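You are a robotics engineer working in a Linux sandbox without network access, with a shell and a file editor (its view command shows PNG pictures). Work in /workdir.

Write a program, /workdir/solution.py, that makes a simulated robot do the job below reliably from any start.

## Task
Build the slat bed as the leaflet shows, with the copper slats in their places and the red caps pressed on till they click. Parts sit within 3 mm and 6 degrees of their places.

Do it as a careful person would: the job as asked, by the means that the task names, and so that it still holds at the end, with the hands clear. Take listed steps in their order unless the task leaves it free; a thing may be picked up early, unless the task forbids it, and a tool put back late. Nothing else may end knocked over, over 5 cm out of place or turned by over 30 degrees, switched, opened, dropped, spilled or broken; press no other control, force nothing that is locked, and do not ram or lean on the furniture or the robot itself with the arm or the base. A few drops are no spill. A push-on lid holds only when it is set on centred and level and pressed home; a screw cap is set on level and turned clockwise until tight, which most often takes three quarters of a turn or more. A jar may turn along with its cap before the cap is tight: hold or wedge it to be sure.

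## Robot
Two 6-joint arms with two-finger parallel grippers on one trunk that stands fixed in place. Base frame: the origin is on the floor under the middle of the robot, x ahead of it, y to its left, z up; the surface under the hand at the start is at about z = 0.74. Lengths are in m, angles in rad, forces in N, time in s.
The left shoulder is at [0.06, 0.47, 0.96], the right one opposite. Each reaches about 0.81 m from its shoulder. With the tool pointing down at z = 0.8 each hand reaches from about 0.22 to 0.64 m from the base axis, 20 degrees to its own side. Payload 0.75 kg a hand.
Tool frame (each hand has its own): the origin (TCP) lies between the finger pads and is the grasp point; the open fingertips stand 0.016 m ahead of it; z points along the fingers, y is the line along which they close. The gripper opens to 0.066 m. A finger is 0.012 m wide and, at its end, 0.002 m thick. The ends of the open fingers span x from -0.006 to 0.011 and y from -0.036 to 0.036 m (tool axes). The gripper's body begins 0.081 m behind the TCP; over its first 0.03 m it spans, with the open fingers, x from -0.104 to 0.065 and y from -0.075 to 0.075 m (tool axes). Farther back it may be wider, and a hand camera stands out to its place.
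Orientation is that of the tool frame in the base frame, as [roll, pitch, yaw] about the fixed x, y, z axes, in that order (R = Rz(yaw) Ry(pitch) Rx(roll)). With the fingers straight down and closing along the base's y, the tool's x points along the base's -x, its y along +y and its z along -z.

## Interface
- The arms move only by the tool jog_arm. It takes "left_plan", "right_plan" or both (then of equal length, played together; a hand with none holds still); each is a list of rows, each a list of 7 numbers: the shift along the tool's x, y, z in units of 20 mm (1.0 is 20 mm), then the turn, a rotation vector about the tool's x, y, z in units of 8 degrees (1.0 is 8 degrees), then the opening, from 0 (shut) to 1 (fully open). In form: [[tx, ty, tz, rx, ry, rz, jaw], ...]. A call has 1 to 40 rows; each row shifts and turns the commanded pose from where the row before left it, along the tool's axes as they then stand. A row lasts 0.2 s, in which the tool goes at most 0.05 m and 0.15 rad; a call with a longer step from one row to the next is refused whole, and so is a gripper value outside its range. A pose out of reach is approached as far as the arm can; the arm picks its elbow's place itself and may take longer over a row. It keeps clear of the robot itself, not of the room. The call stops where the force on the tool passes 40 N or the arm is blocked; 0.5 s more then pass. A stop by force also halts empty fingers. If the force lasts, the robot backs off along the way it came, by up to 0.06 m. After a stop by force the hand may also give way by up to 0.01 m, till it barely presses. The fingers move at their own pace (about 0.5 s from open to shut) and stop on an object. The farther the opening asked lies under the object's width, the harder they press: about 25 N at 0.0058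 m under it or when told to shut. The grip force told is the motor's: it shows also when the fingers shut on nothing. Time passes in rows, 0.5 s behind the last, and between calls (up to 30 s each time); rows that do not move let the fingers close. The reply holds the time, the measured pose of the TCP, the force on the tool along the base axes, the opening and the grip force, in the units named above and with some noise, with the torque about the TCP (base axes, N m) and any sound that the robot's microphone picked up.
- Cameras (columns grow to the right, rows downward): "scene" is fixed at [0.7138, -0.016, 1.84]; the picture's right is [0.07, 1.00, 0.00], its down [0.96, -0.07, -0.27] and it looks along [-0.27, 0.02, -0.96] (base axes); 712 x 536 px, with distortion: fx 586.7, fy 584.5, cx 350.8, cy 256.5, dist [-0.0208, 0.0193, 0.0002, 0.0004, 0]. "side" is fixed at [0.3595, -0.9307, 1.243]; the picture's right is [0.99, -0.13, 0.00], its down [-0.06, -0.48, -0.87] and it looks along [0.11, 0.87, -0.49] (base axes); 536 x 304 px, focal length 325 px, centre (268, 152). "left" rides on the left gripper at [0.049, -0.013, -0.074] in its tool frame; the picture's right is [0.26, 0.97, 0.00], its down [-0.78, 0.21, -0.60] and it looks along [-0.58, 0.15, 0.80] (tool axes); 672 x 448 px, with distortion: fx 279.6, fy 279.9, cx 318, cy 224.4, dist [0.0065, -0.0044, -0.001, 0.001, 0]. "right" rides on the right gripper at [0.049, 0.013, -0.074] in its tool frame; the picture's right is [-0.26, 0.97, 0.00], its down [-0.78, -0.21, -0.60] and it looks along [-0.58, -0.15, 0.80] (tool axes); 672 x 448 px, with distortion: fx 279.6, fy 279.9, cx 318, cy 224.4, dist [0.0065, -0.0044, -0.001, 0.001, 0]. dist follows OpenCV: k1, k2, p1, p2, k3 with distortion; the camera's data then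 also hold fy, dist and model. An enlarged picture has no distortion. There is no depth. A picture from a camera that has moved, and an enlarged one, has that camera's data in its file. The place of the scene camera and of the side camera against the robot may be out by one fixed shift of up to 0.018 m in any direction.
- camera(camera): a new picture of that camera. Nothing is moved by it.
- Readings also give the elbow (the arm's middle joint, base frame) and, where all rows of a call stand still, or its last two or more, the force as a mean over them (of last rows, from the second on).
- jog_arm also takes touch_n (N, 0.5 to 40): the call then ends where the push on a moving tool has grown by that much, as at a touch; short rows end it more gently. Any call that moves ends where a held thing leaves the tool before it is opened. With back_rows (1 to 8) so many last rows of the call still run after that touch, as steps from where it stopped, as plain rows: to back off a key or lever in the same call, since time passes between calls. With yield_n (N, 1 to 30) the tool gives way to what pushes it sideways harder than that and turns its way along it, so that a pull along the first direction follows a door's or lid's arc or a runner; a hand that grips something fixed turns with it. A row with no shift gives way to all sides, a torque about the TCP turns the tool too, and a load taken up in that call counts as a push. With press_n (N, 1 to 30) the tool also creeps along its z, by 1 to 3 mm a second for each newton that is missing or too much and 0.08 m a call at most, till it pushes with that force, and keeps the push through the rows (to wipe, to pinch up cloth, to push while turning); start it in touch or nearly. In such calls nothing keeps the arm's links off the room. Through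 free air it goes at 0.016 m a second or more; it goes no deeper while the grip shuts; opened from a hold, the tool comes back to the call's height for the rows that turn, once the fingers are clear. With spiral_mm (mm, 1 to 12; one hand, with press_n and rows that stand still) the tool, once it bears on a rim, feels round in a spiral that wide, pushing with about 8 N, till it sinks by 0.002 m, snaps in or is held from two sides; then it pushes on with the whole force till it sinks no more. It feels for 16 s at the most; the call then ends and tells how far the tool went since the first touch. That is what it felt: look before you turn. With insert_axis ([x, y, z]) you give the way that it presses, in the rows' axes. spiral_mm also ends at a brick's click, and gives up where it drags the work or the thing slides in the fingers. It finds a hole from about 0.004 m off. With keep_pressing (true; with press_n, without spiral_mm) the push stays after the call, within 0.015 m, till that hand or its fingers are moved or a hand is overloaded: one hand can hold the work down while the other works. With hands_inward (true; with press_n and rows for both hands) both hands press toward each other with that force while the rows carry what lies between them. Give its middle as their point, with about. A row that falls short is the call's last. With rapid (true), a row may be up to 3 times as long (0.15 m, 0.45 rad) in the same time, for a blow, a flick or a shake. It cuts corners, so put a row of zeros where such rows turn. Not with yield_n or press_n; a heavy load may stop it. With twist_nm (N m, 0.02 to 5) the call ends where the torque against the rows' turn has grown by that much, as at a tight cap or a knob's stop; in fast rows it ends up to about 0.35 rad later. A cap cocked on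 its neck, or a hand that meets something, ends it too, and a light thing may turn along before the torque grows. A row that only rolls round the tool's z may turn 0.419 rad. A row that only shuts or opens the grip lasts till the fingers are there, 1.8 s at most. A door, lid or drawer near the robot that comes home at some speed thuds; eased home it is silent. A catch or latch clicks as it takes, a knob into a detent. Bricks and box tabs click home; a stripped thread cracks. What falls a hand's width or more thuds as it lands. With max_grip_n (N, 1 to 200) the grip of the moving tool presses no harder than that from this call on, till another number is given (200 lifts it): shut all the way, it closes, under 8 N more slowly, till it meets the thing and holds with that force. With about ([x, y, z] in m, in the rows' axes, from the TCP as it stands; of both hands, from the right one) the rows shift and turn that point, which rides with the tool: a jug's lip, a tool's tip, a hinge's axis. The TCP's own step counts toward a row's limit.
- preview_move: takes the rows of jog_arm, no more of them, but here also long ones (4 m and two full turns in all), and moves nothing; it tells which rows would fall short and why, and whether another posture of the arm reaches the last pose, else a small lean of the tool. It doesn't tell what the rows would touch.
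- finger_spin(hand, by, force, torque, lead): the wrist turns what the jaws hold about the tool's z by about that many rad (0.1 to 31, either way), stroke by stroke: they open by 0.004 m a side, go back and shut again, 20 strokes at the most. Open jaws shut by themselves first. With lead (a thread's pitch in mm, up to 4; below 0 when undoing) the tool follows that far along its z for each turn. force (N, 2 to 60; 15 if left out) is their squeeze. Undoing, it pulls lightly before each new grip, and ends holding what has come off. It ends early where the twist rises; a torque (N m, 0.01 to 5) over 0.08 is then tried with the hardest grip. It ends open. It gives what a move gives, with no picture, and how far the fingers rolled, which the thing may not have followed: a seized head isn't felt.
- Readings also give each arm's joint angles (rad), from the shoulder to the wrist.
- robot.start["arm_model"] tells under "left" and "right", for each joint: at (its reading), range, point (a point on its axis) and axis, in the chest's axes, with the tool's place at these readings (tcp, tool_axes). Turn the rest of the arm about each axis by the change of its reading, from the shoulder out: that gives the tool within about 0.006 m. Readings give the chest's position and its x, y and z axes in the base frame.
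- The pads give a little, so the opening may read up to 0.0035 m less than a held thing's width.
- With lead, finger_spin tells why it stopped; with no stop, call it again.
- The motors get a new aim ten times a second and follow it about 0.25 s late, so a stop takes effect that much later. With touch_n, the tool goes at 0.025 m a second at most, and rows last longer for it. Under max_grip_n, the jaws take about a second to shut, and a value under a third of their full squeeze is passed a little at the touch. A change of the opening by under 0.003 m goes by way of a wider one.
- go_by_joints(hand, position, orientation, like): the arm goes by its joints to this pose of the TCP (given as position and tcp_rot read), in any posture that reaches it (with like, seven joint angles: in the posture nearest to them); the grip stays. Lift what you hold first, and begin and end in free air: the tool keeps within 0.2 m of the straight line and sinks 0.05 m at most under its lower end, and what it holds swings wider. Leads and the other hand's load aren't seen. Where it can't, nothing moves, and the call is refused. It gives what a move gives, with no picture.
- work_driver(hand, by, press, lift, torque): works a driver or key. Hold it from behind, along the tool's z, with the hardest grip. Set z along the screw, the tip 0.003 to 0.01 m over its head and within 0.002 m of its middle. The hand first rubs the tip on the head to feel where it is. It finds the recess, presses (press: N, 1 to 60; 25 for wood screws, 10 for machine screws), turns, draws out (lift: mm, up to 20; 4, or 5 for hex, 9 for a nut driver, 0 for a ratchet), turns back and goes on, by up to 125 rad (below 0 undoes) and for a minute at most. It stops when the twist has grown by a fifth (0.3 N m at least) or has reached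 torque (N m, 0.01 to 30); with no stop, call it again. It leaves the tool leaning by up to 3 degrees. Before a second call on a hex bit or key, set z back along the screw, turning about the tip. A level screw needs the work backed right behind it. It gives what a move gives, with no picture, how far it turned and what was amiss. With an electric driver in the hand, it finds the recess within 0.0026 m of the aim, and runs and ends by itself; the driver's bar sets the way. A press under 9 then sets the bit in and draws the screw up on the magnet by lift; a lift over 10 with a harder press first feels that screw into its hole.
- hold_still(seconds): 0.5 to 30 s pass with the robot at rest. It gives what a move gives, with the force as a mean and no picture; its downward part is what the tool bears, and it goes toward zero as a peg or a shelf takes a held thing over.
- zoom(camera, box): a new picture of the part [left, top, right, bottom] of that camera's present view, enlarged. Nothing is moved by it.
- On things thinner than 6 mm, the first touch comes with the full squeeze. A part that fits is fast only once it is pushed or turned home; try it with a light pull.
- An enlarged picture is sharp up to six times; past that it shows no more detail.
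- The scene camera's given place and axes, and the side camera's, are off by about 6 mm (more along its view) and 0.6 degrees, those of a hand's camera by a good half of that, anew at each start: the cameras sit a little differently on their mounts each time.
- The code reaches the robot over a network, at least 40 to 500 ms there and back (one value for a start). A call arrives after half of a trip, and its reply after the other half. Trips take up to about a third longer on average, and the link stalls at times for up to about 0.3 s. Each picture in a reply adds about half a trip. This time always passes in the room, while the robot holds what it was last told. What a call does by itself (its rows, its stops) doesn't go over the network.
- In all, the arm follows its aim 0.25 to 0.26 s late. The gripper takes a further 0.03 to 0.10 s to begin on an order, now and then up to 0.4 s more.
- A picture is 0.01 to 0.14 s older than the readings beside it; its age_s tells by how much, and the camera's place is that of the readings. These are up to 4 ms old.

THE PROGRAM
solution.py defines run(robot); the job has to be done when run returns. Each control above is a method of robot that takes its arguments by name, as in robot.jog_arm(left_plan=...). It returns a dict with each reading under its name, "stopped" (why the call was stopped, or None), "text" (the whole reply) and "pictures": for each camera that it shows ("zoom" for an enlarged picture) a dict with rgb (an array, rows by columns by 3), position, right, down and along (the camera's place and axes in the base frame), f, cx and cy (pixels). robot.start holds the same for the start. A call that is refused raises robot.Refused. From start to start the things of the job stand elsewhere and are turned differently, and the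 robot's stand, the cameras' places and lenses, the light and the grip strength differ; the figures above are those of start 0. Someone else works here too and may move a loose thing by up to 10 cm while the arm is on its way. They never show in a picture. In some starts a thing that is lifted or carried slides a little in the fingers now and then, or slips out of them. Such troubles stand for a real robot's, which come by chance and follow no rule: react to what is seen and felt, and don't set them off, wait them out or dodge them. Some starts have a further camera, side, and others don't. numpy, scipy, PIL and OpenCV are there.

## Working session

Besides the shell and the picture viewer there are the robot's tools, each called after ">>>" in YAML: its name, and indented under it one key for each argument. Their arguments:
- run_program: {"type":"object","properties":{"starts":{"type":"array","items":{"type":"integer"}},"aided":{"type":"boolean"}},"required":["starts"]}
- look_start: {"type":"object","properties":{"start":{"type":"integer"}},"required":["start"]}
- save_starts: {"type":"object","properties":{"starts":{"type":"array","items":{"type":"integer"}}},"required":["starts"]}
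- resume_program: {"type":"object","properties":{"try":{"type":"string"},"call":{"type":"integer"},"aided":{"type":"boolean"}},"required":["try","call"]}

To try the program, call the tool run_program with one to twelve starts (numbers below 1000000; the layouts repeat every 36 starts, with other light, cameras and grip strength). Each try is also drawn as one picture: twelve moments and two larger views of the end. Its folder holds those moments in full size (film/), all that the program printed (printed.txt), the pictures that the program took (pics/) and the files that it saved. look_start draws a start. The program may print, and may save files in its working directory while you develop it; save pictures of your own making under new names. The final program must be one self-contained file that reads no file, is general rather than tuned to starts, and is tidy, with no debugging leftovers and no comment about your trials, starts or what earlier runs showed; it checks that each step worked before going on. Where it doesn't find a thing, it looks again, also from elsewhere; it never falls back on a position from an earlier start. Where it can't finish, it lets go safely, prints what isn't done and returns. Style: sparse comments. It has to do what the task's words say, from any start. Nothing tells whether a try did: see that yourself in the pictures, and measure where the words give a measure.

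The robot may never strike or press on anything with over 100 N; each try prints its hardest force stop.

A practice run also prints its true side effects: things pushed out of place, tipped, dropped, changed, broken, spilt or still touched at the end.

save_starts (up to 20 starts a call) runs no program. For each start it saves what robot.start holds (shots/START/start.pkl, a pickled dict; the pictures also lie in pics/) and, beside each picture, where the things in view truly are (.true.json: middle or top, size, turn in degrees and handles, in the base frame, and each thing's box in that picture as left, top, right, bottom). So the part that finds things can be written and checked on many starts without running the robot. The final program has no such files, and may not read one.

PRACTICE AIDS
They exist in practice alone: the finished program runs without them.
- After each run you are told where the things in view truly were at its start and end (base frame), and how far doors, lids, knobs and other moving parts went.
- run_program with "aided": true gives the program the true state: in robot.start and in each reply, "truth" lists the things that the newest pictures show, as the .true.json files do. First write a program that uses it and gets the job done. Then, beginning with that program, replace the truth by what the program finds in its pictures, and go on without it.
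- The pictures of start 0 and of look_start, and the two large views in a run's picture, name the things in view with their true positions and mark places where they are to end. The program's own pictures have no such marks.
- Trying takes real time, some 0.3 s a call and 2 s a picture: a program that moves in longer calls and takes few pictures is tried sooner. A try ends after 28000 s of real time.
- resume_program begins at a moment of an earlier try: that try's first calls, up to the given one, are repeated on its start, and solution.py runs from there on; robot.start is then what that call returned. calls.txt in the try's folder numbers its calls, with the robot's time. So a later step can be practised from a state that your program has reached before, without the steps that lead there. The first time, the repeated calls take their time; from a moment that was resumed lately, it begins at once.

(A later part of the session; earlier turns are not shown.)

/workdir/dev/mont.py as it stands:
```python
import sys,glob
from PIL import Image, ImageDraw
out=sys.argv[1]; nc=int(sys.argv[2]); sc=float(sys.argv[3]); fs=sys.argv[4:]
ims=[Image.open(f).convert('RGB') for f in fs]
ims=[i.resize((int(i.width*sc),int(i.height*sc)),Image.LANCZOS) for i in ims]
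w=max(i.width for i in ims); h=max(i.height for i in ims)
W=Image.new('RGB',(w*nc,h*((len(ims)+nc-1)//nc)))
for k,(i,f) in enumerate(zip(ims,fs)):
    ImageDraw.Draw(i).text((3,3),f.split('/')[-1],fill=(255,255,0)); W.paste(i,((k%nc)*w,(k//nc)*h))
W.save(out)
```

```bash
cd /workdir; cat src/c_arm.py
```

```text
# ---------------------------------------------------------------- arms

UPPER_ARM, ELBOW_SET, FOREARM, WRIST_TO_TOOL = 0.3, 0.0596, 0.3, 0.1997
JOINT_LOW = np.array([-2.9, -1.2, 0.42, -2.2, 0.22, -2.95])
JOINT_HIGH = np.array([2.9, 1.195, 2.75, 2.2, 2.1, 2.95])
FLEX = spread(0.6, 0.15)        # what the model of an arm leaves unexplained in any one posture
JITTER = spread(0.15, 0.06)     # and what it leaves unexplained in any one picture
GIVE = np.array([4, 4.2, 3.8, 8, 8, 8]) * MM      # rad that the joints yield per N m
PAD = np.array([3, 0, 10]) * MM
ROW = np.repeat([0.02, np.radians(8)], 3)
PLATE, COLUMN = (0.131, 0.13, -0.123), 0.115      # the trunk from a shoulder: its plate's corner, an arm's foot
SLIGHT = np.array([0.6, 1.5, 1.5, 1.5, 1.5, 1.5]) * MM      # joint moves that are not worth making


def links(q):
    """Poses of upper arm, forearm and tool, from the shoulder."""
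    upper = rot_z(q[0]) @ rot_y(q[1])
    fore = upper @ rot_y(q[2])
    tool = fore @ rot_z(q[3]) @ rot_y(q[4]) @ rot_z(q[5])
    elbow = upper @ (ELBOW_SET, 0, UPPER_ARM)
    return pose(R=upper), pose(elbow, fore), pose(elbow + FOREARM * fore[:, 2] + WRIST_TO_TOOL * tool[:, 2], tool)


def joint_axes(q, base):
    """Twists of the tool (velocity at the world's origin, spin) per turn of each joint."""
    upper, fore, tool = (base @ T for T in links(q))
    spins = np.array([base[:3, 2], upper[:3, 1], fore[:3, 1], fore[:3, 2],
                      fore[:3, :3] @ rot_z(q[3])[:, 1], tool[:3, 2]])
    pivots = [base[:3, 3]] * 2 + [fore[:3, 3]] + [tool[:3, 3] - WRIST_TO_TOOL * tool[:3, 2]] * 3
    return np.vstack([np.cross(pivots, spins).T, spins.T])


def posture(T):
    """Joint angles, elbow up, for a tool pose given from the shoulder; None out of reach."""
    x, y, z = T[:3, 3] - WRIST_TO_TOOL * T[:3, 2]
    upper, kink = np.hypot(ELBOW_SET, UPPER_ARM), np.arctan2(ELBOW_SET, UPPER_ARM)
    cosine = (x * x + y * y + z * z - upper ** 2 - FOREARM ** 2) / (2 * upper * FOREARM)
    if abs(cosine) > 1:
        return None
    bend, waist = np.arccos(cosine), np.arctan2(y, x)
    lift = np.arctan2(np.hypot(x, y), z) - np.arctan2(FOREARM * np.sin(bend), upper + FOREARM * cosine) - kink
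    M = (rot_z(waist) @ rot_y(lift + bend + kink)).T @ T[:3, :3]
    return np.array([waist, lift, bend + kink, np.arctan2(M[1, 2], M[0, 2]), np.arccos(np.clip(M[2, 2], -1, 1)),
                     np.arctan2(M[2, 1], -M[2, 0])])


def trail(q, weight=0):
    """How far the joints end from their aims when they came upward (first row) or downward in angle."""
    out = np.sin(q[1] + 0.2)
    torque = -weight * joint_axes(q, pose(-links(q)[2][:3, 3]))[2]
    return MM * (np.array([[-1.6, 3 + 6 * out, 1.7, -1.5, 1, -1.4], [1.6, 17 + 27 * out, 12, 1.5, 3.8, 1.4]])
                 + torque * [[0, 2.2, 3.8, 8, 8, 0], [0, 6.3, 3.8, 8, 8, 0]])


def eased(steps):
    return (1 - np.cos(np.pi * np.arange(1, steps + 1) / steps)) / 2


class Joints(Node):
    """The chain from shoulder to tool; its deviations are the errors of the joint readings."""
    q = np.zeros(6)

    @property
    def error(self):
        return self.world.x[self.slots]

    @property
    def local(self):
        return links(self.q + self.error)[2]

    def axes(self):
        return joint_axes(self.q + self.error, self.parent.T)


def camera_pose(picture):
    u, _, vt = np.linalg.svd(np.c_[picture["right"], picture["down"], picture["along"]])
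    return pose(picture["position"], u @ vt)


class Arm:
    def __init__(self, world, start, side):
        self.side, self.outward = side, 1 if side == "left" else -1
        self.signs = np.array([-1, 1, 1, -1, 1, -1]) if side == "left" else np.ones(6)
        self.shoulder = np.add(start["chest position"], start["arm_model"][side]["point"][1])
        self.base = Node(world, pose(self.shoulder), spread(6, 0.8))
        self.joints = Joints(world, pose(), np.array([15, 20, 20, 40, 50, 50]) * MM, self.base)
        self.tool = Node(world, pose(), FLEX, self.joints)
        self.pads = Node(world, pose(PAD), spread(0, 0), self.tool)
        self.joints.q = self.angles(start)
        self.aim_at(self.q)
        mount = inv(pose(self.shoulder) @ links(self.q)[2]) @ camera_pose(start["pictures"][side])
        self.camera = Node(world, mount, spread(3, 0.45), self.tool)
        self.rest = np.array([1.45 * self.outward, -0.2, 1.85, 0, 1.4, 0])
        self.opening = self.asked = FULL_OPENING
        self.held, self.grip, self.busy = None, None, False
        self.stalls = 0         # moves in a row that were stopped

    @property
    def q(self):
        return self.joints.q

    @property
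    def T(self):
        return self.tool.T

    @property
    def lost(self):
        """Whether the fingers have shut further than what they held allows."""
        return self.held is not None and self.opening < self.grip.width / 3

    def angles(self, reply):
        """The coarse joint readings, made to agree with the finer reading of the tool's position."""
        q = np.delete(reply[self.side + "_joint angles"], 2) * self.signs
        at = links(q)[2][:3, 3]
        return q + np.linalg.pinv(joint_axes(q, pose(-at))[:3]) @ (reply[self.side + "_position"] - self.shoulder - at)

    def update(self, reply):
        q = self.angles(reply)
        self.tool.fade(np.exp(-np.linalg.norm(q - self.q) / 0.5), FLEX)
        self.joints.q, self.opening = q, reply[self.side + "_opening"]

    def aim_at(self, q):
        self.aim, self.command = q, links(q)[2]

    def solve(self, T, spare=0.0):
        q = posture(inv(self.base.T) @ T @ inv(self.tool.local))
        if q is not None:
            q = q - self.joints.error
            if (q > JOINT_LOW + spare).all() and (q < JOINT_HIGH - spare).all() \
                    and q[2] > JOINT_LOW[2] + min(5 * spare, 0.15) \
                    and (spare < 0 or T[0, 3] > 0.38 or self.off_trunk(q)):
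                return q
        return None

    def off_trunk(self, q):
        points = carry(links(q)[2], np.vstack([HAND.skin[::2], finger_shape(66).vertices])) * (1, self.outward, 1)
        return (points > PLATE).any(1).all() and np.linalg.norm(points[:, :2], axis=1).min() > COLUMN

    def need(self, T):
        q = self.solve(T, -0.02)
        if q is None:
            raise Trouble(f"the {self.side} hand cannot reach {T[:3, 3].round(3)}")
        return q

    def drawn_in(self, T):
        """The pose, brought nearer to the shoulder if it lies just out of reach."""
        inward = (self.shoulder - T[:3, 3]) * (1, 1, 0)
        poses = (pose(d * inward / np.linalg.norm(inward)) @ T for d in np.arange(0, 0.06, 0.003))
        return next((P for P in poses if self.solve(P, 0.002) is not None), T)

    def bodies(self, q=None, opening=None, loaded=True):
        base = self.base.T
        upper, fore, tool = (base @ T for T in links((self.q if q is None else q) + self.joints.error))
        tool = tool @ self.tool.local
        out = gripper(tool, self.opening if opening is None else opening) + [(LINK, fore), (LINK, upper)]
        if self.held and loaded:
            out.append((self.held.shape, tool @ inv(self.T) @ self.held.T))
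        return out

    def line(self, *poses, start=None):
        """Postures along straight lines from the tool's pose through these."""
        out = []
        for A, B in zip([self.T if start is None else start, *poses], poses):
            move = untwist(inv(A) @ B)
            length = max(np.linalg.norm(move[:3]), np.linalg.norm(move[3:]) / 5)
            out += [self.need(A @ twist(share * move)) for share in eased(1 + int(np.sqrt(length / 0.002)))]
        return out

    def swing(self, first, last):
        """Postures from one to another, the arm tipped up where anything would hang too low."""
        steps = 2 + int(np.abs((last - first) * (1.8, 1.8, 1.2, 1, 1, 1)).max() / 0.1)
        floor = min(CRUISE, *(lowest(self.bodies(q)) for q in (first, last)))
        out = []
        for share in eased(steps):
            q = first + share * (last - first)
            for _ in range(3):
                bodies = self.bodies(q)
                short = floor - lowest(bodies)
                if short > MM:
                    q = q - (0, short / max(0.3, np.linalg.norm(bodies[0][1][:2, 3] - self.shoulder[:2])), 0, 0, 0, 0)
            out.append(q)
        return out

    def lead(self, postures):
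        """Aims that lead each joint by as much as friction and weight make it trail."""
        at, lag, way, out = self.q, self.q - self.aim, np.zeros(6), []
        for q in postures:
            moving = (abs(q - at) > SLIGHT) | ((q - at) * way > 0)
            way = np.where(moving, np.sign(q - at), way)
            lag = np.where(moving, np.where(way > 0, *trail(q, self.held.kind.weight if self.held else 0)), lag)
            at = np.where(moving, q, at)
            out.append(at - lag)
        return out

    def rows(self, aims):
        """Steps of jog_arm, without the jaw, through the aims. The robot takes them to two decimals."""
        out = []
        for aim in aims:
            for count in itertools.count(1):
                poses = [links(self.aim + (aim - self.aim) * i / count)[2] for i in range(count + 1)]
                steps = np.array([untwist(inv(A) @ B) for A, B in zip(poses, poses[1:])])
                if (np.linalg.norm(steps.reshape(-1, 2, 3), axis=2) < (0.048, 0.145)).all():
                    break
            for T in poses[1:]:
                row = (untwist(inv(self.command) @ T) / ROW).round(2)
                self.command = self.command @ twist(row * ROW)
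                out.append(row.tolist())
            self.aim = aim
        return out

    def miss(self, T, marks):
        """Level and upright distance of points that ride on the tool from where they lie at a pose."""
        error = carry(self.T, marks) - carry(T, marks)
        return np.linalg.norm(error[:, :2], axis=1).max(), abs(error[:, 2]).max()

    def lookout(self, tool):
        """The pose from which the hand looks at a grip before it goes down to it."""
        T = backed(tool, 0.075)
        if self.solve(T) is None:
            T = raised(backed(tool, 0.03), 0.05)
        return self.drawn_in(raised(T, max(0, CRUISE - lowest(gripper(T, FULL_OPENING)))))

    def viewpoints(self, target, distances, elevations, swings, rolls=(0,)):
        """Postures from which the hand's camera looks between the fingers at the target."""
        eye = self.camera.local[:3, 3]
        sight = (0, 0, -0.005) - eye
        sight /= np.linalg.norm(sight)
        axis = np.cross(sight, (0, 0, 1))
        straighten = twist(np.r_[0, 0, 0, axis / np.linalg.norm(axis) * np.arccos(sight[2])])[:3, :3]
        bearing = np.arctan2(*(target - self.shoulder)[1::-1])
        for distance, elevation, swing, roll in itertools.product(distances, elevations, swings, rolls):
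            R = pointing(bearing + np.radians(swing), np.radians(90 - elevation)) @ rot_z(np.radians(roll))
            T = pose(target - distance * R[:, 2] - R @ straighten @ eye, R @ straighten)
            q = self.solve(T, 0.08)
            if q is not None and T[0, 3] > 0.18 and lowest(self.bodies(q, FULL_OPENING)) > CRUISE + 0.015:
                yield q


def gripper(T, opening):
    return [(finger_shape(int(np.ceil(opening / MM))), T), (HAND, T)]


# ---------------------------------------------------------------- grips

LEANS = (-30, -20, -10, 0, 10, 20, 28, 35, 42, 48)

# at: pose of the part, turned as the grip sees it
Hold = namedtuple("Hold", "cost grip at tool q")


class Grip:
    """A pose of the tool in the frame of a part."""

    def __init__(self, T, spot, cost=0.0):
        self.T, self.spot, self.cost = T, spot, cost
        self.width, self.wide = spot.width * MM, (spot.width + spot.wide) * MM
        self.proper = not spot.roll


@functools.lru_cache(None)
def grips(kind):
    out = []
    for spot in kind.spots:
        for offset, wall, lean in itertools.product(spot.offsets, spot.walls, LEANS):
            R = pointing(spot.heading, np.radians(lean))
            tip = spot.tip - min(R[2] @ (x, 0, 16.5) for x in (-3, 10))
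            T = pose(R=rot_x(spot.roll)) @ pose((offset * MM - R[0] @ PAD, wall * MM - R[1] @ PAD, tip * MM), R)
            slant = (2 if spot.push else 0.7) * (lean / 40) ** 2 + 1.5 * (lean > 45)
            off_centre = (offset / 45) ** 2 if kind.shape is not FRAME else 0
            out.append(Grip(T, spot, spot.cost + slant + off_centre))
    return out


def strain(q):
    """Cost of a posture near the ends of the arm's ranges, at full stretch or with a straight wrist."""
    excess = np.maximum(0, [(q[1] - 1.03) / 0.2, (0.9 - q[2]) / 0.2, (0.6 - q[4]) / 0.3,
                            abs(q[3]) - 1.1, abs(q[5]) - 2.3])
    return excess @ excess


def overreach(q, kind):
    """Cost of holding a heavy part far out, where the friction of lifting it can read as an overload."""
    return 15 * max(0, kind.weight - 2) * max(0, 0.87 - q[2])


def holds(arm, kind, T, choice):
    """Those of the grips that an arm can reach, and lift from, on a part at a pose."""
    out = []
    for turn in range(kind.turns):
        at = T @ flat(0, 0, 0, 2 * np.pi * turn / kind.turns)
        for grip in choice:
            tool = at @ grip.T
            q = arm.solve(tool, 0.02) if tool[2, 2] < -0.5 else None
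            above = None if q is None else arm.solve(raised(tool, 0.05), 0.02)
            if above is not None and arm.solve(backed(tool, 0.035), 0.02) is not None:
                cost = grip.cost + strain(q) + overreach(above, kind) + 6 * tool[2, 1] ** 2
                out.append(Hold(cost, grip, at, tool, q))
    return out


@functools.lru_cache(None)
def grips_agree(first, second, turn):
    """Whether two hands have room on one part."""
    A, B = first.T, flat(0, 0, 0, np.pi * turn) @ second.T
    if abs(A[0, 3] - B[0, 3]) < 0.04 or (A[0, 3] - B[0, 3]) * (A[0, 2] - B[0, 2]) >= 0:
        return False
    return all(gap(gripper(backed(A, i), first.wide), gripper(backed(B, j), 0.03), 0.015) >= 0.015
               for i, j in ((0, 0), (0, 0.04), (0.04, 0)))
```

```bash
cd /workdir; cat runs/059_start3164/printed.txt; ls runs/059_start3164 runs/059_start3164/pics; cat runs/059_start3144/printed.txt; sed -n 470,600p runs/059_start3144/calls.txt | awk '{printf "%s:%s:%s ",$1,$2,$4}'; echo; cat dev/solution_wrapper.py; cat dev/x_fix.py; cat dev/lg.sh; ls runs/059_start3144/pics | awk -F_ '$1>=520 && $1<600' | grep png | tr '\n' ' '; ls runs/059_start3166/pics | grep png | tail -30 | tr '\n' ' '
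```

```text
Stopped: it found no way there; nothing moved. Not in place: pan, comb, comb, copper slat, copper slat, copper slat, copper slat, steel slat, steel slat, steel slat, steel slat, steel slat, steel slat, fence, fence, cap, cap, cap, cap.
runs/059_start3164:
calls.txt
film
film.png
pics
printed.txt
solution.py

runs/059_start3164/pics:
000_left.json
000_left.png
000_right.json
000_right.png
000_scene.json
000_scene.png
000_side.json
000_side.png
Stopped: cannot find the frame. Not in place: cap, cap, cap, cap.
470:911.3:jog_arm 471:914.9:jog_arm 472:916.0:hold_still 473:916.1:zoom 474:917.5:hold_still 475:917.6:camera 476:920.2:jog_arm 477:921.3:hold_still 478:921.4:zoom 479:922.7:hold_still 480:922.8:camera 481:924.4:jog_arm 482:926.0:jog_arm 483:928.2:jog_arm 484:936.9:jog_arm 485:939.3:jog_arm 486:942.1:jog_arm 487:951.0:jog_arm 488:956.0:jog_arm 489:956.1:zoom 490:957.0:camera 491:957.3:camera 492:964.6:jog_arm 493:964.8:camera 494:972.3:jog_arm 495:972.4:camera 496:976.3:jog_arm 497:976.4:camera 498:980.4:jog_arm 499:980.5:camera 500:985.0:jog_arm 501:985.1:camera 502:989.8:jog_arm 503:989.9:camera 504:995.8:jog_arm 505:1001.9:jog_arm 506:1002.0:zoom 507:1003.2:camera 508:1003.4:camera 509:1010.8:jog_arm 510:1010.9:camera 511:1018.5:jog_arm 512:1018.6:camera 513:1022.5:jog_arm 514:1022.6:camera 515:1026.6:jog_arm 516:1026.7:camera 517:1031.2:jog_arm 518:1031.4:camera 519:1036.0:jog_arm 520:1036.1:camera 521:1042.1:jog_arm 522:1048.2:jog_arm 523:1048.3:zoom 524:1049.6:camera 525:1049.8:camera 526:1057.2:jog_arm 527:1057.3:camera 528:1064.9:jog_arm 529:1065.0:camera 530:1068.9:jog_arm 531:1069.0:camera 532:1073.0:jog_arm 533:1073.1:camera 534:1077.7:jog_arm 535:1077.8:camera 536:1082.4:jog_arm 537:1082.5:camera 538:1088.4:jog_arm 539:1094.4:jog_arm 540:1094.5:zoom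 541:1095.7:camera 542:1095.9:camera 543:1103.2:jog_arm 544:1103.4:camera 545:1110.9:jog_arm 546:1111.0:camera 547:1115.0:jog_arm 548:1115.1:camera 549:1119.0:jog_arm 550:1119.1:camera 551:1123.7:jog_arm 552:1123.8:camera 553:1128.4:jog_arm 554:1128.5:camera 555:1134.4:jog_arm 556:1140.5:jog_arm 557:1140.6:zoom 558:1141.7:camera 559:1141.9:camera 560:1149.2:jog_arm 561:1149.4:camera 562:1156.9:jog_arm 563:1157.0:camera 564:1161.0:jog_arm 565:1161.1:camera 566:1165.1:jog_arm 567:1165.2:camera 568:1169.7:jog_arm 569:1169.8:camera 570:1174.4:jog_arm 571:1174.5:camera 572:1180.5:jog_arm 573:1186.6:jog_arm 574:1186.7:zoom 575:1188.0:camera 576:1188.3:camera 577:1195.6:jog_arm 578:1195.7:camera 579:1203.3:jog_arm 580:1203.4:camera 581:1207.3:jog_arm 582:1207.4:camera 583:1211.4:jog_arm 584:1211.5:camera 585:1215.9:jog_arm 586:1216.0:camera 587:1220.6:jog_arm 588:1220.7:camera 589:1226.7:jog_arm 590:1232.7:jog_arm 591:1232.8:zoom 592:1234.1:camera 593:1234.3:camera 594:1241.7:jog_arm 595:1241.8:camera 596:1249.3:jog_arm 597:1249.4:camera 598:1253.4:jog_arm 599:1253.5:camera 600:1257.4:jog_arm 
import sys
sys.path.insert(0, '/workdir/dev')
import wrap
def run(robot): wrap.run(robot)
import sys
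sys.path.insert(0, '/workdir/dev')
import wrap
from core import *
def main(job):
    done=set(); og=Job.grasp; oi=Job.inspect; of=Job.fit
    def grasp(s,arm,thing,turn,grip):
        if s.other(arm).held is thing and 'ho' not in done:
            done.add('ho'); om=arm.miss; arm.miss=lambda *a:(1,1)
            try: return og(s,arm,thing,turn,grip)
            finally: del arm.miss; print('INJECT handover miss',wrap.N[0])
        return og(s,arm,thing,turn,grip)
    def inspect(s,arm,part):
        oi(s,arm,part)
        if part.kind is COMB and arm.held and len(s.todo)==17 and 'stall' not in done and abs(np.sin(2*yaw_of(s.frame.T)))>0.6:
            done.add('stall'); arm.stalls=5; print('INJECT stall',wrap.N[0]); raise Trouble('injected')
    Job.grasp=grasp; Job.inspect=inspect
    job.survey()
    for arm in job.arms: job.attempt(job.calibrate,arm)
    job.attempt(job.find_caps); job.attempt(job.place_frame); job.order_caps()
    while len(job.todo)>15:
        job.attempt(job.fit,job.todo[0]); job.todo.pop(0)
    job.attempt(job.park)
def run(robot): wrap.run(robot,main)
#!/bin/sh
# lg.sh run from to : log lines of calls from..to
awk -v a=$2 -v b=$3 '/Traceback/{exit} /^\[/{n=substr($0,2,4)+0; if(n>=a&&n<=b) print}' /workdir/runs/$1/log.txt | grep -v "${4:-^$}" | sed 's/  */ /g' | cut -c1-180
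520_zoom.png 522_right.png 525_zoom.png 527_right.png 537_zoom.png 538_scene.png 539_scene.png 541_right.png 543_left.png 545_right.png 547_left.png 549_right.png 551_left.png 554_zoom.png 555_scene.png 556_scene.png 558_right.png 560_left.png 562_right.png 564_left.png 566_right.png 568_left.png 571_zoom.png 572_scene.png 573_scene.png 575_right.png 577_left.png 579_right.png 581_left.png 583_right.png 585_left.png 588_zoom.png 589_scene.png 590_scene.png 592_right.png 594_left.png 596_right.png 598_left.png 427_right.png 430_zoom.png 432_right.png 435_zoom.png 437_right.png 443_zoom.png 444_right.png 446_left.png 455_right.png 468_zoom.png 470_right.png 473_zoom.png 475_right.png 481_zoom.png 482_right.png 484_left.png 492_zoom.png 494_left.png 498_zoom.png 500_left.png 505_zoom.png 507_zoom.png 509_zoom.png 511_zoom.png 513_zoom.png 515_zoom.png 517_zoom.png 519_zoom.png 521_zoom.png 523_zoom.png 
```

View /workdir/runs/059_start3144/pics/690_zoom.png

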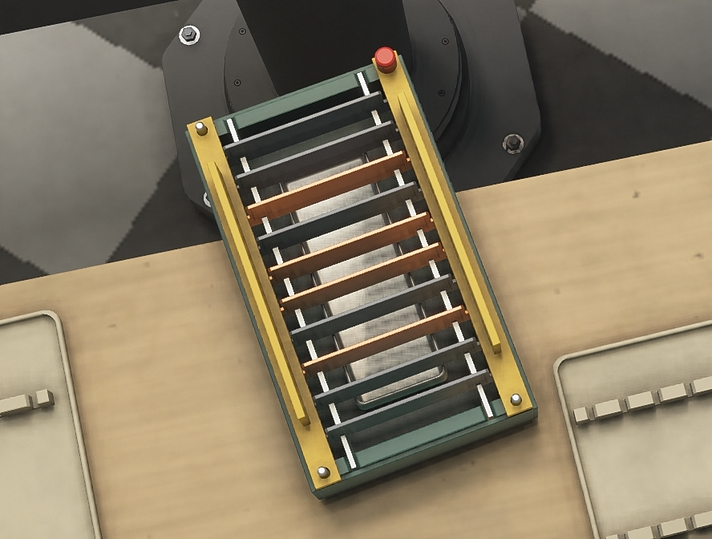

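View /workdir/runs/059_start3164/film.png

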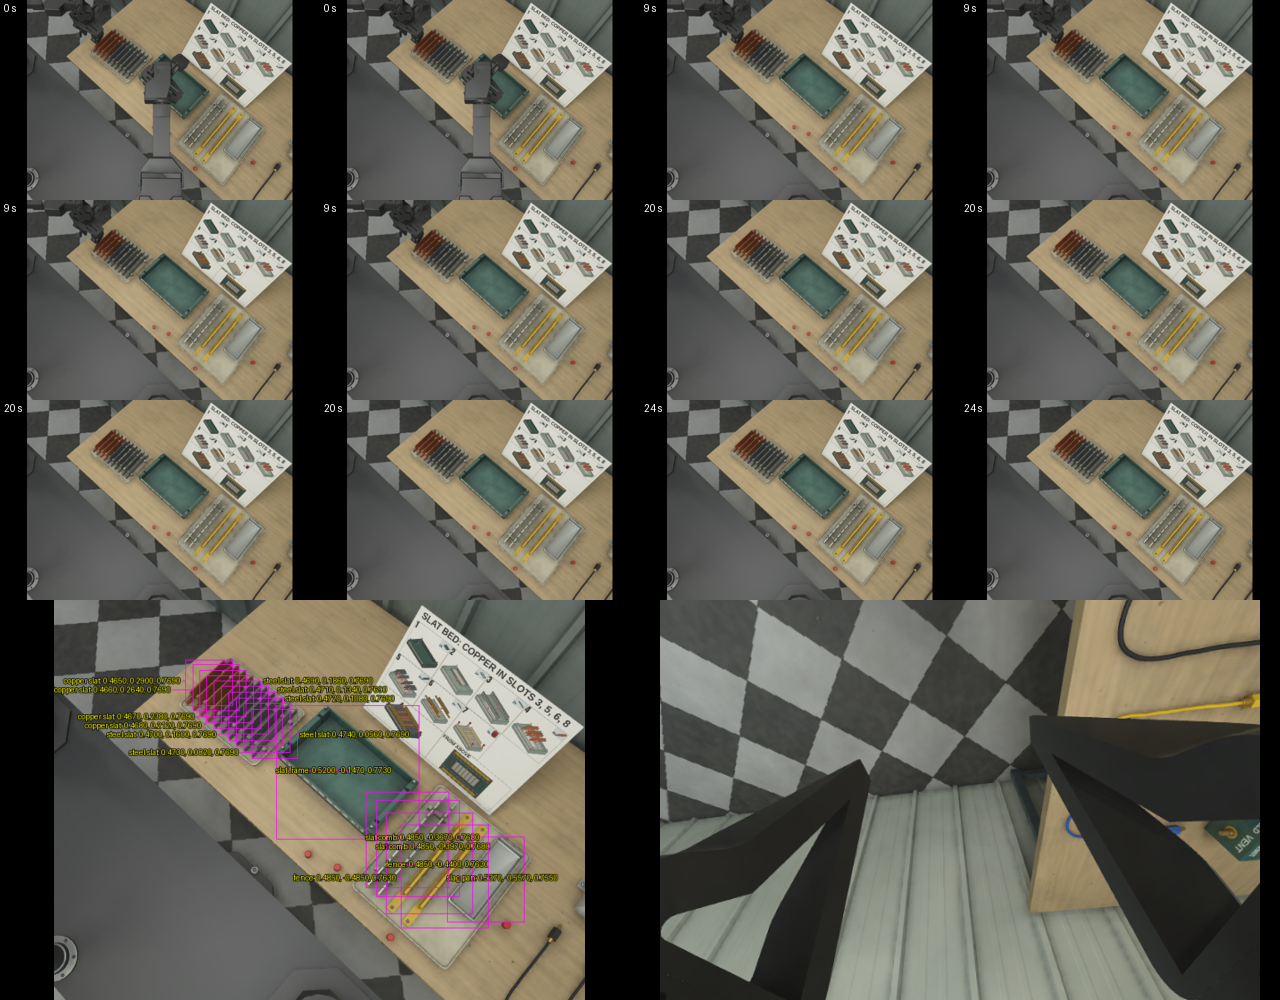

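```bash
cd /workdir; cat dev/wrap.py | head -90; ls runs/059_start3144/pics | grep png | awk -F_ '$1>=490 && $1<540' | tr '\n' ' '; cd runs/059_start3144/pics; python /workdir/dev/mont.py /workdir/v/f3144.png 3 0.7 $(ls | grep png | awk -F_ '$1>=505 && $1<538' | tail -9); cd ../../059_start3166/pics; python /workdir/dev/mont.py /workdir/v/f3166.png 3 0.7 481_zoom.png 482_right.png 484_left.png 492_zoom.png 494_left.png 498_zoom.png 500_left.png 505_zoom.png 523_zoom.png
```

```text
import os
os.environ['OMP_NUM_THREADS']=os.environ['OPENBLAS_NUM_THREADS']='1'
import sys,time,pickle,glob,traceback,functools,importlib.util,shutil
import numpy as np, cv2
np.set_printoptions(suppress=True,linewidth=220,precision=1)
shutil.copy('/workdir/dev/core.py','core_used.py') if os.path.basename(os.getcwd())!='workdir' else None
sys.path.insert(0,'/workdir/dev')
import core
from core import *
LOG=None; N=[0]; NOW=[0.0]; FITS=[0]; DEPTH=[0]
def log(*a):
    if a[0]=='  err': print(*a,end='',file=LOG,flush=True)
    else: print(f'\n[{N[0]:4d}]'+' '*DEPTH[0],*a,end='',file=LOG,flush=True)
def fmt(T): return '(%.1f %.1f %.1f | %.1f t%.1f)'%(*(T[:3,3]*1e3),np.degrees(yaw_of(T)),np.degrees(np.arccos(np.clip(abs(T[2,2]),0,1))))
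def full(T):
    from scipy.spatial.transform import Rotation
    return '(%.1f %.1f %.1f | ypr %.1f %.1f %.1f)'%(*(T[:3,3]*1e3),*Rotation.from_matrix(T[:3,:3]).as_euler('ZYX',degrees=True))
def gname(g):
    T=pose(R=rot_x(-g.spot.roll))@g.T; return 'x%.0f l%.0f t%.0f%s'%(carry(T,PAD)[0]*1e3,np.degrees(np.arcsin(T[0,2])),g.spot.tip,'E'*bool(g.spot.roll))
GLOB={k:v for k,v in vars(core).items() if isinstance(v,(Shape,Kind))}
GLOB.update({k+'.shape':v.shape for k,v in list(GLOB.items()) if isinstance(v,Kind) and v.shape is not FRAME})
IDS={id(v):k for k,v in GLOB.items()}
class P(pickle.Pickler):
    def persistent_id(s,o):
        if isinstance(o,Spy): return 'robot'
        if isinstance(o,np.ndarray) and o.dtype==np.uint8 and o.ndim==3: return ('img',)+o.shape
        return IDS.get(id(o))
class U(pickle.Unpickler):
    robot=None
    def persistent_load(s,k):
        if isinstance(k,tuple): return np.zeros(k[1:],'u1')
        return s.robot if k=='robot' else GLOB[k]
def dump(o,f):
    with open(f,'wb') as h: P(h).dump(o)
def load(f,robot=None):
    u=U(open(f,'rb')); u.robot=robot; return u.load()
class Spy:
    def __init__(s,r): s.r=r; s.start=r.start; s.Refused=r.Refused; s.f=open('calls.pkl','wb'); s.job=None; s.last=r.start
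    def __getattr__(s,name):
        def call(**k):
            try: r=getattr(s.r,name)(**k)
            except s.Refused as e:
                N[0]+=1; log('REFUSED',name,e); raise
            N[0]+=1; NOW[0]=r.get('time',NOW[0]); s.last=r
            slim={a:b for a,b in r.items() if a!='pictures'}
            aims={a.side:a.aim.copy() for a in s.job.arms} if s.job else None
            pickle.dump((N[0],name,k,slim,aims),s.f); s.f.flush()
            tr={t['name']:t for t in (r.get('truth') or [])} if isinstance(r.get('truth'),list) else {}
            if 'slag pan' in tr and 'slat frame' in tr:
                d=np.round((np.array(tr['slag pan']['centre'])-tr['slat frame']['centre'])*1e3).tolist()
                if d!=s.__dict__.get('pan') and max(map(abs,d[:2]))<20: s.pan=d; log('TRUE pan',d,tr['slat frame']['centre'])
            if name not in('camera','zoom'):
                sides=[h for h in('left','right') if h+'_plan' in k or k.get('hand')==h]
                snd=' | '.join(l for l in r['text'].split('\n') if not l.startswith(('time','left','right','chest','stopped')))[:120]
                log('.',name[:3],*[f"{h[0]} n{len(k.get(h+'_plan',[]))} F{np.array(r[h+'_force'])} o{r[h+'_opening']*1e3:.1f}" for h in sides],r['stopped'] or '',snd)
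            return r
        return call
def overlay(fit,name,tag=''):
    v=fit.view; im=np.ascontiguousarray(v.rgb[...,::-1]); s=2 if BIG else 1
    if s>1: im=cv2.resize(im,None,fx=s,fy=s,interpolation=cv2.INTER_CUBIC)
    keep=fit.world.x.copy()
    for z,col in((np.zeros_like(fit.z),(255,0,255)),(fit.z,(0,255,0))):
        fit.world.x=fit.origin+fit.gain@z
        for k,(thing,pts,*_) in enumerate(getattr(fit,'sets',[])):
            if col[0] and k: continue
            for u in v.pixel(carry(thing.T,pts)):
                if abs(u).max()<5000: cv2.circle(im,tuple(np.round(((u+.5)*s-.5)*16).astype(int).tolist()),10,col if k==0 else (255,255,0),-1,cv2.LINE_AA,4)
    fit.world.x=keep
    cv2.putText(im,tag,(4,im.shape[0]-6),0,.45,(0,255,255),1,cv2.LINE_AA)
    cv2.imwrite(name,im,[1,88])
QUIET=[False]; BIG=False; GOAL={}; MOVES=[]
def patch():
    oi=Fit.__init__; oid=Job.identify
    def identify(s,part,views,last,guesses):
        keep=[(v.log,v.maps) for v in views]; imgs=[cv2.imencode('.png',v.rgb)[1].tobytes() for v in views]
        for v in views: v.log=None; v.maps={}
        dump((s,part,views,last,guesses,imgs),f'hunt_{N[0]:04d}.pkl')
        for v,k in zip(views,keep): v.log,v.maps=k
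        QUIET[0]=True
        try: r=oid(s,part,views,last,guesses)
        finally: QUIET[0]=False
        for v in views: v.unexplained=True; v.maps={}; s.fit_to(v,[part])
        return r
    Job.identify=identify
    oal=Job.align
    def align(s,part,views):
        keep=[(v.log,v.maps) for v in views]; imgs=[cv2.imencode('.png',v.rgb)[1].tobytes() for v in views]
        for v in views: v.log=None; v.maps={}
        dump((s,part,views,imgs),f'align_{N[0]:04d}.pkl')
        for v,k in zip(views,keep): v.log,v.maps=k
491_zoom.png 493_zoom.png 496_zoom.png 498_right.png 500_zoom.png 503_zoom.png 505_right.png 510_zoom.png 511_right.png 513_right.png 520_zoom.png 522_right.png 525_zoom.png 527_right.png 537_zoom.png 538_scene.png 539_scene.png 
```

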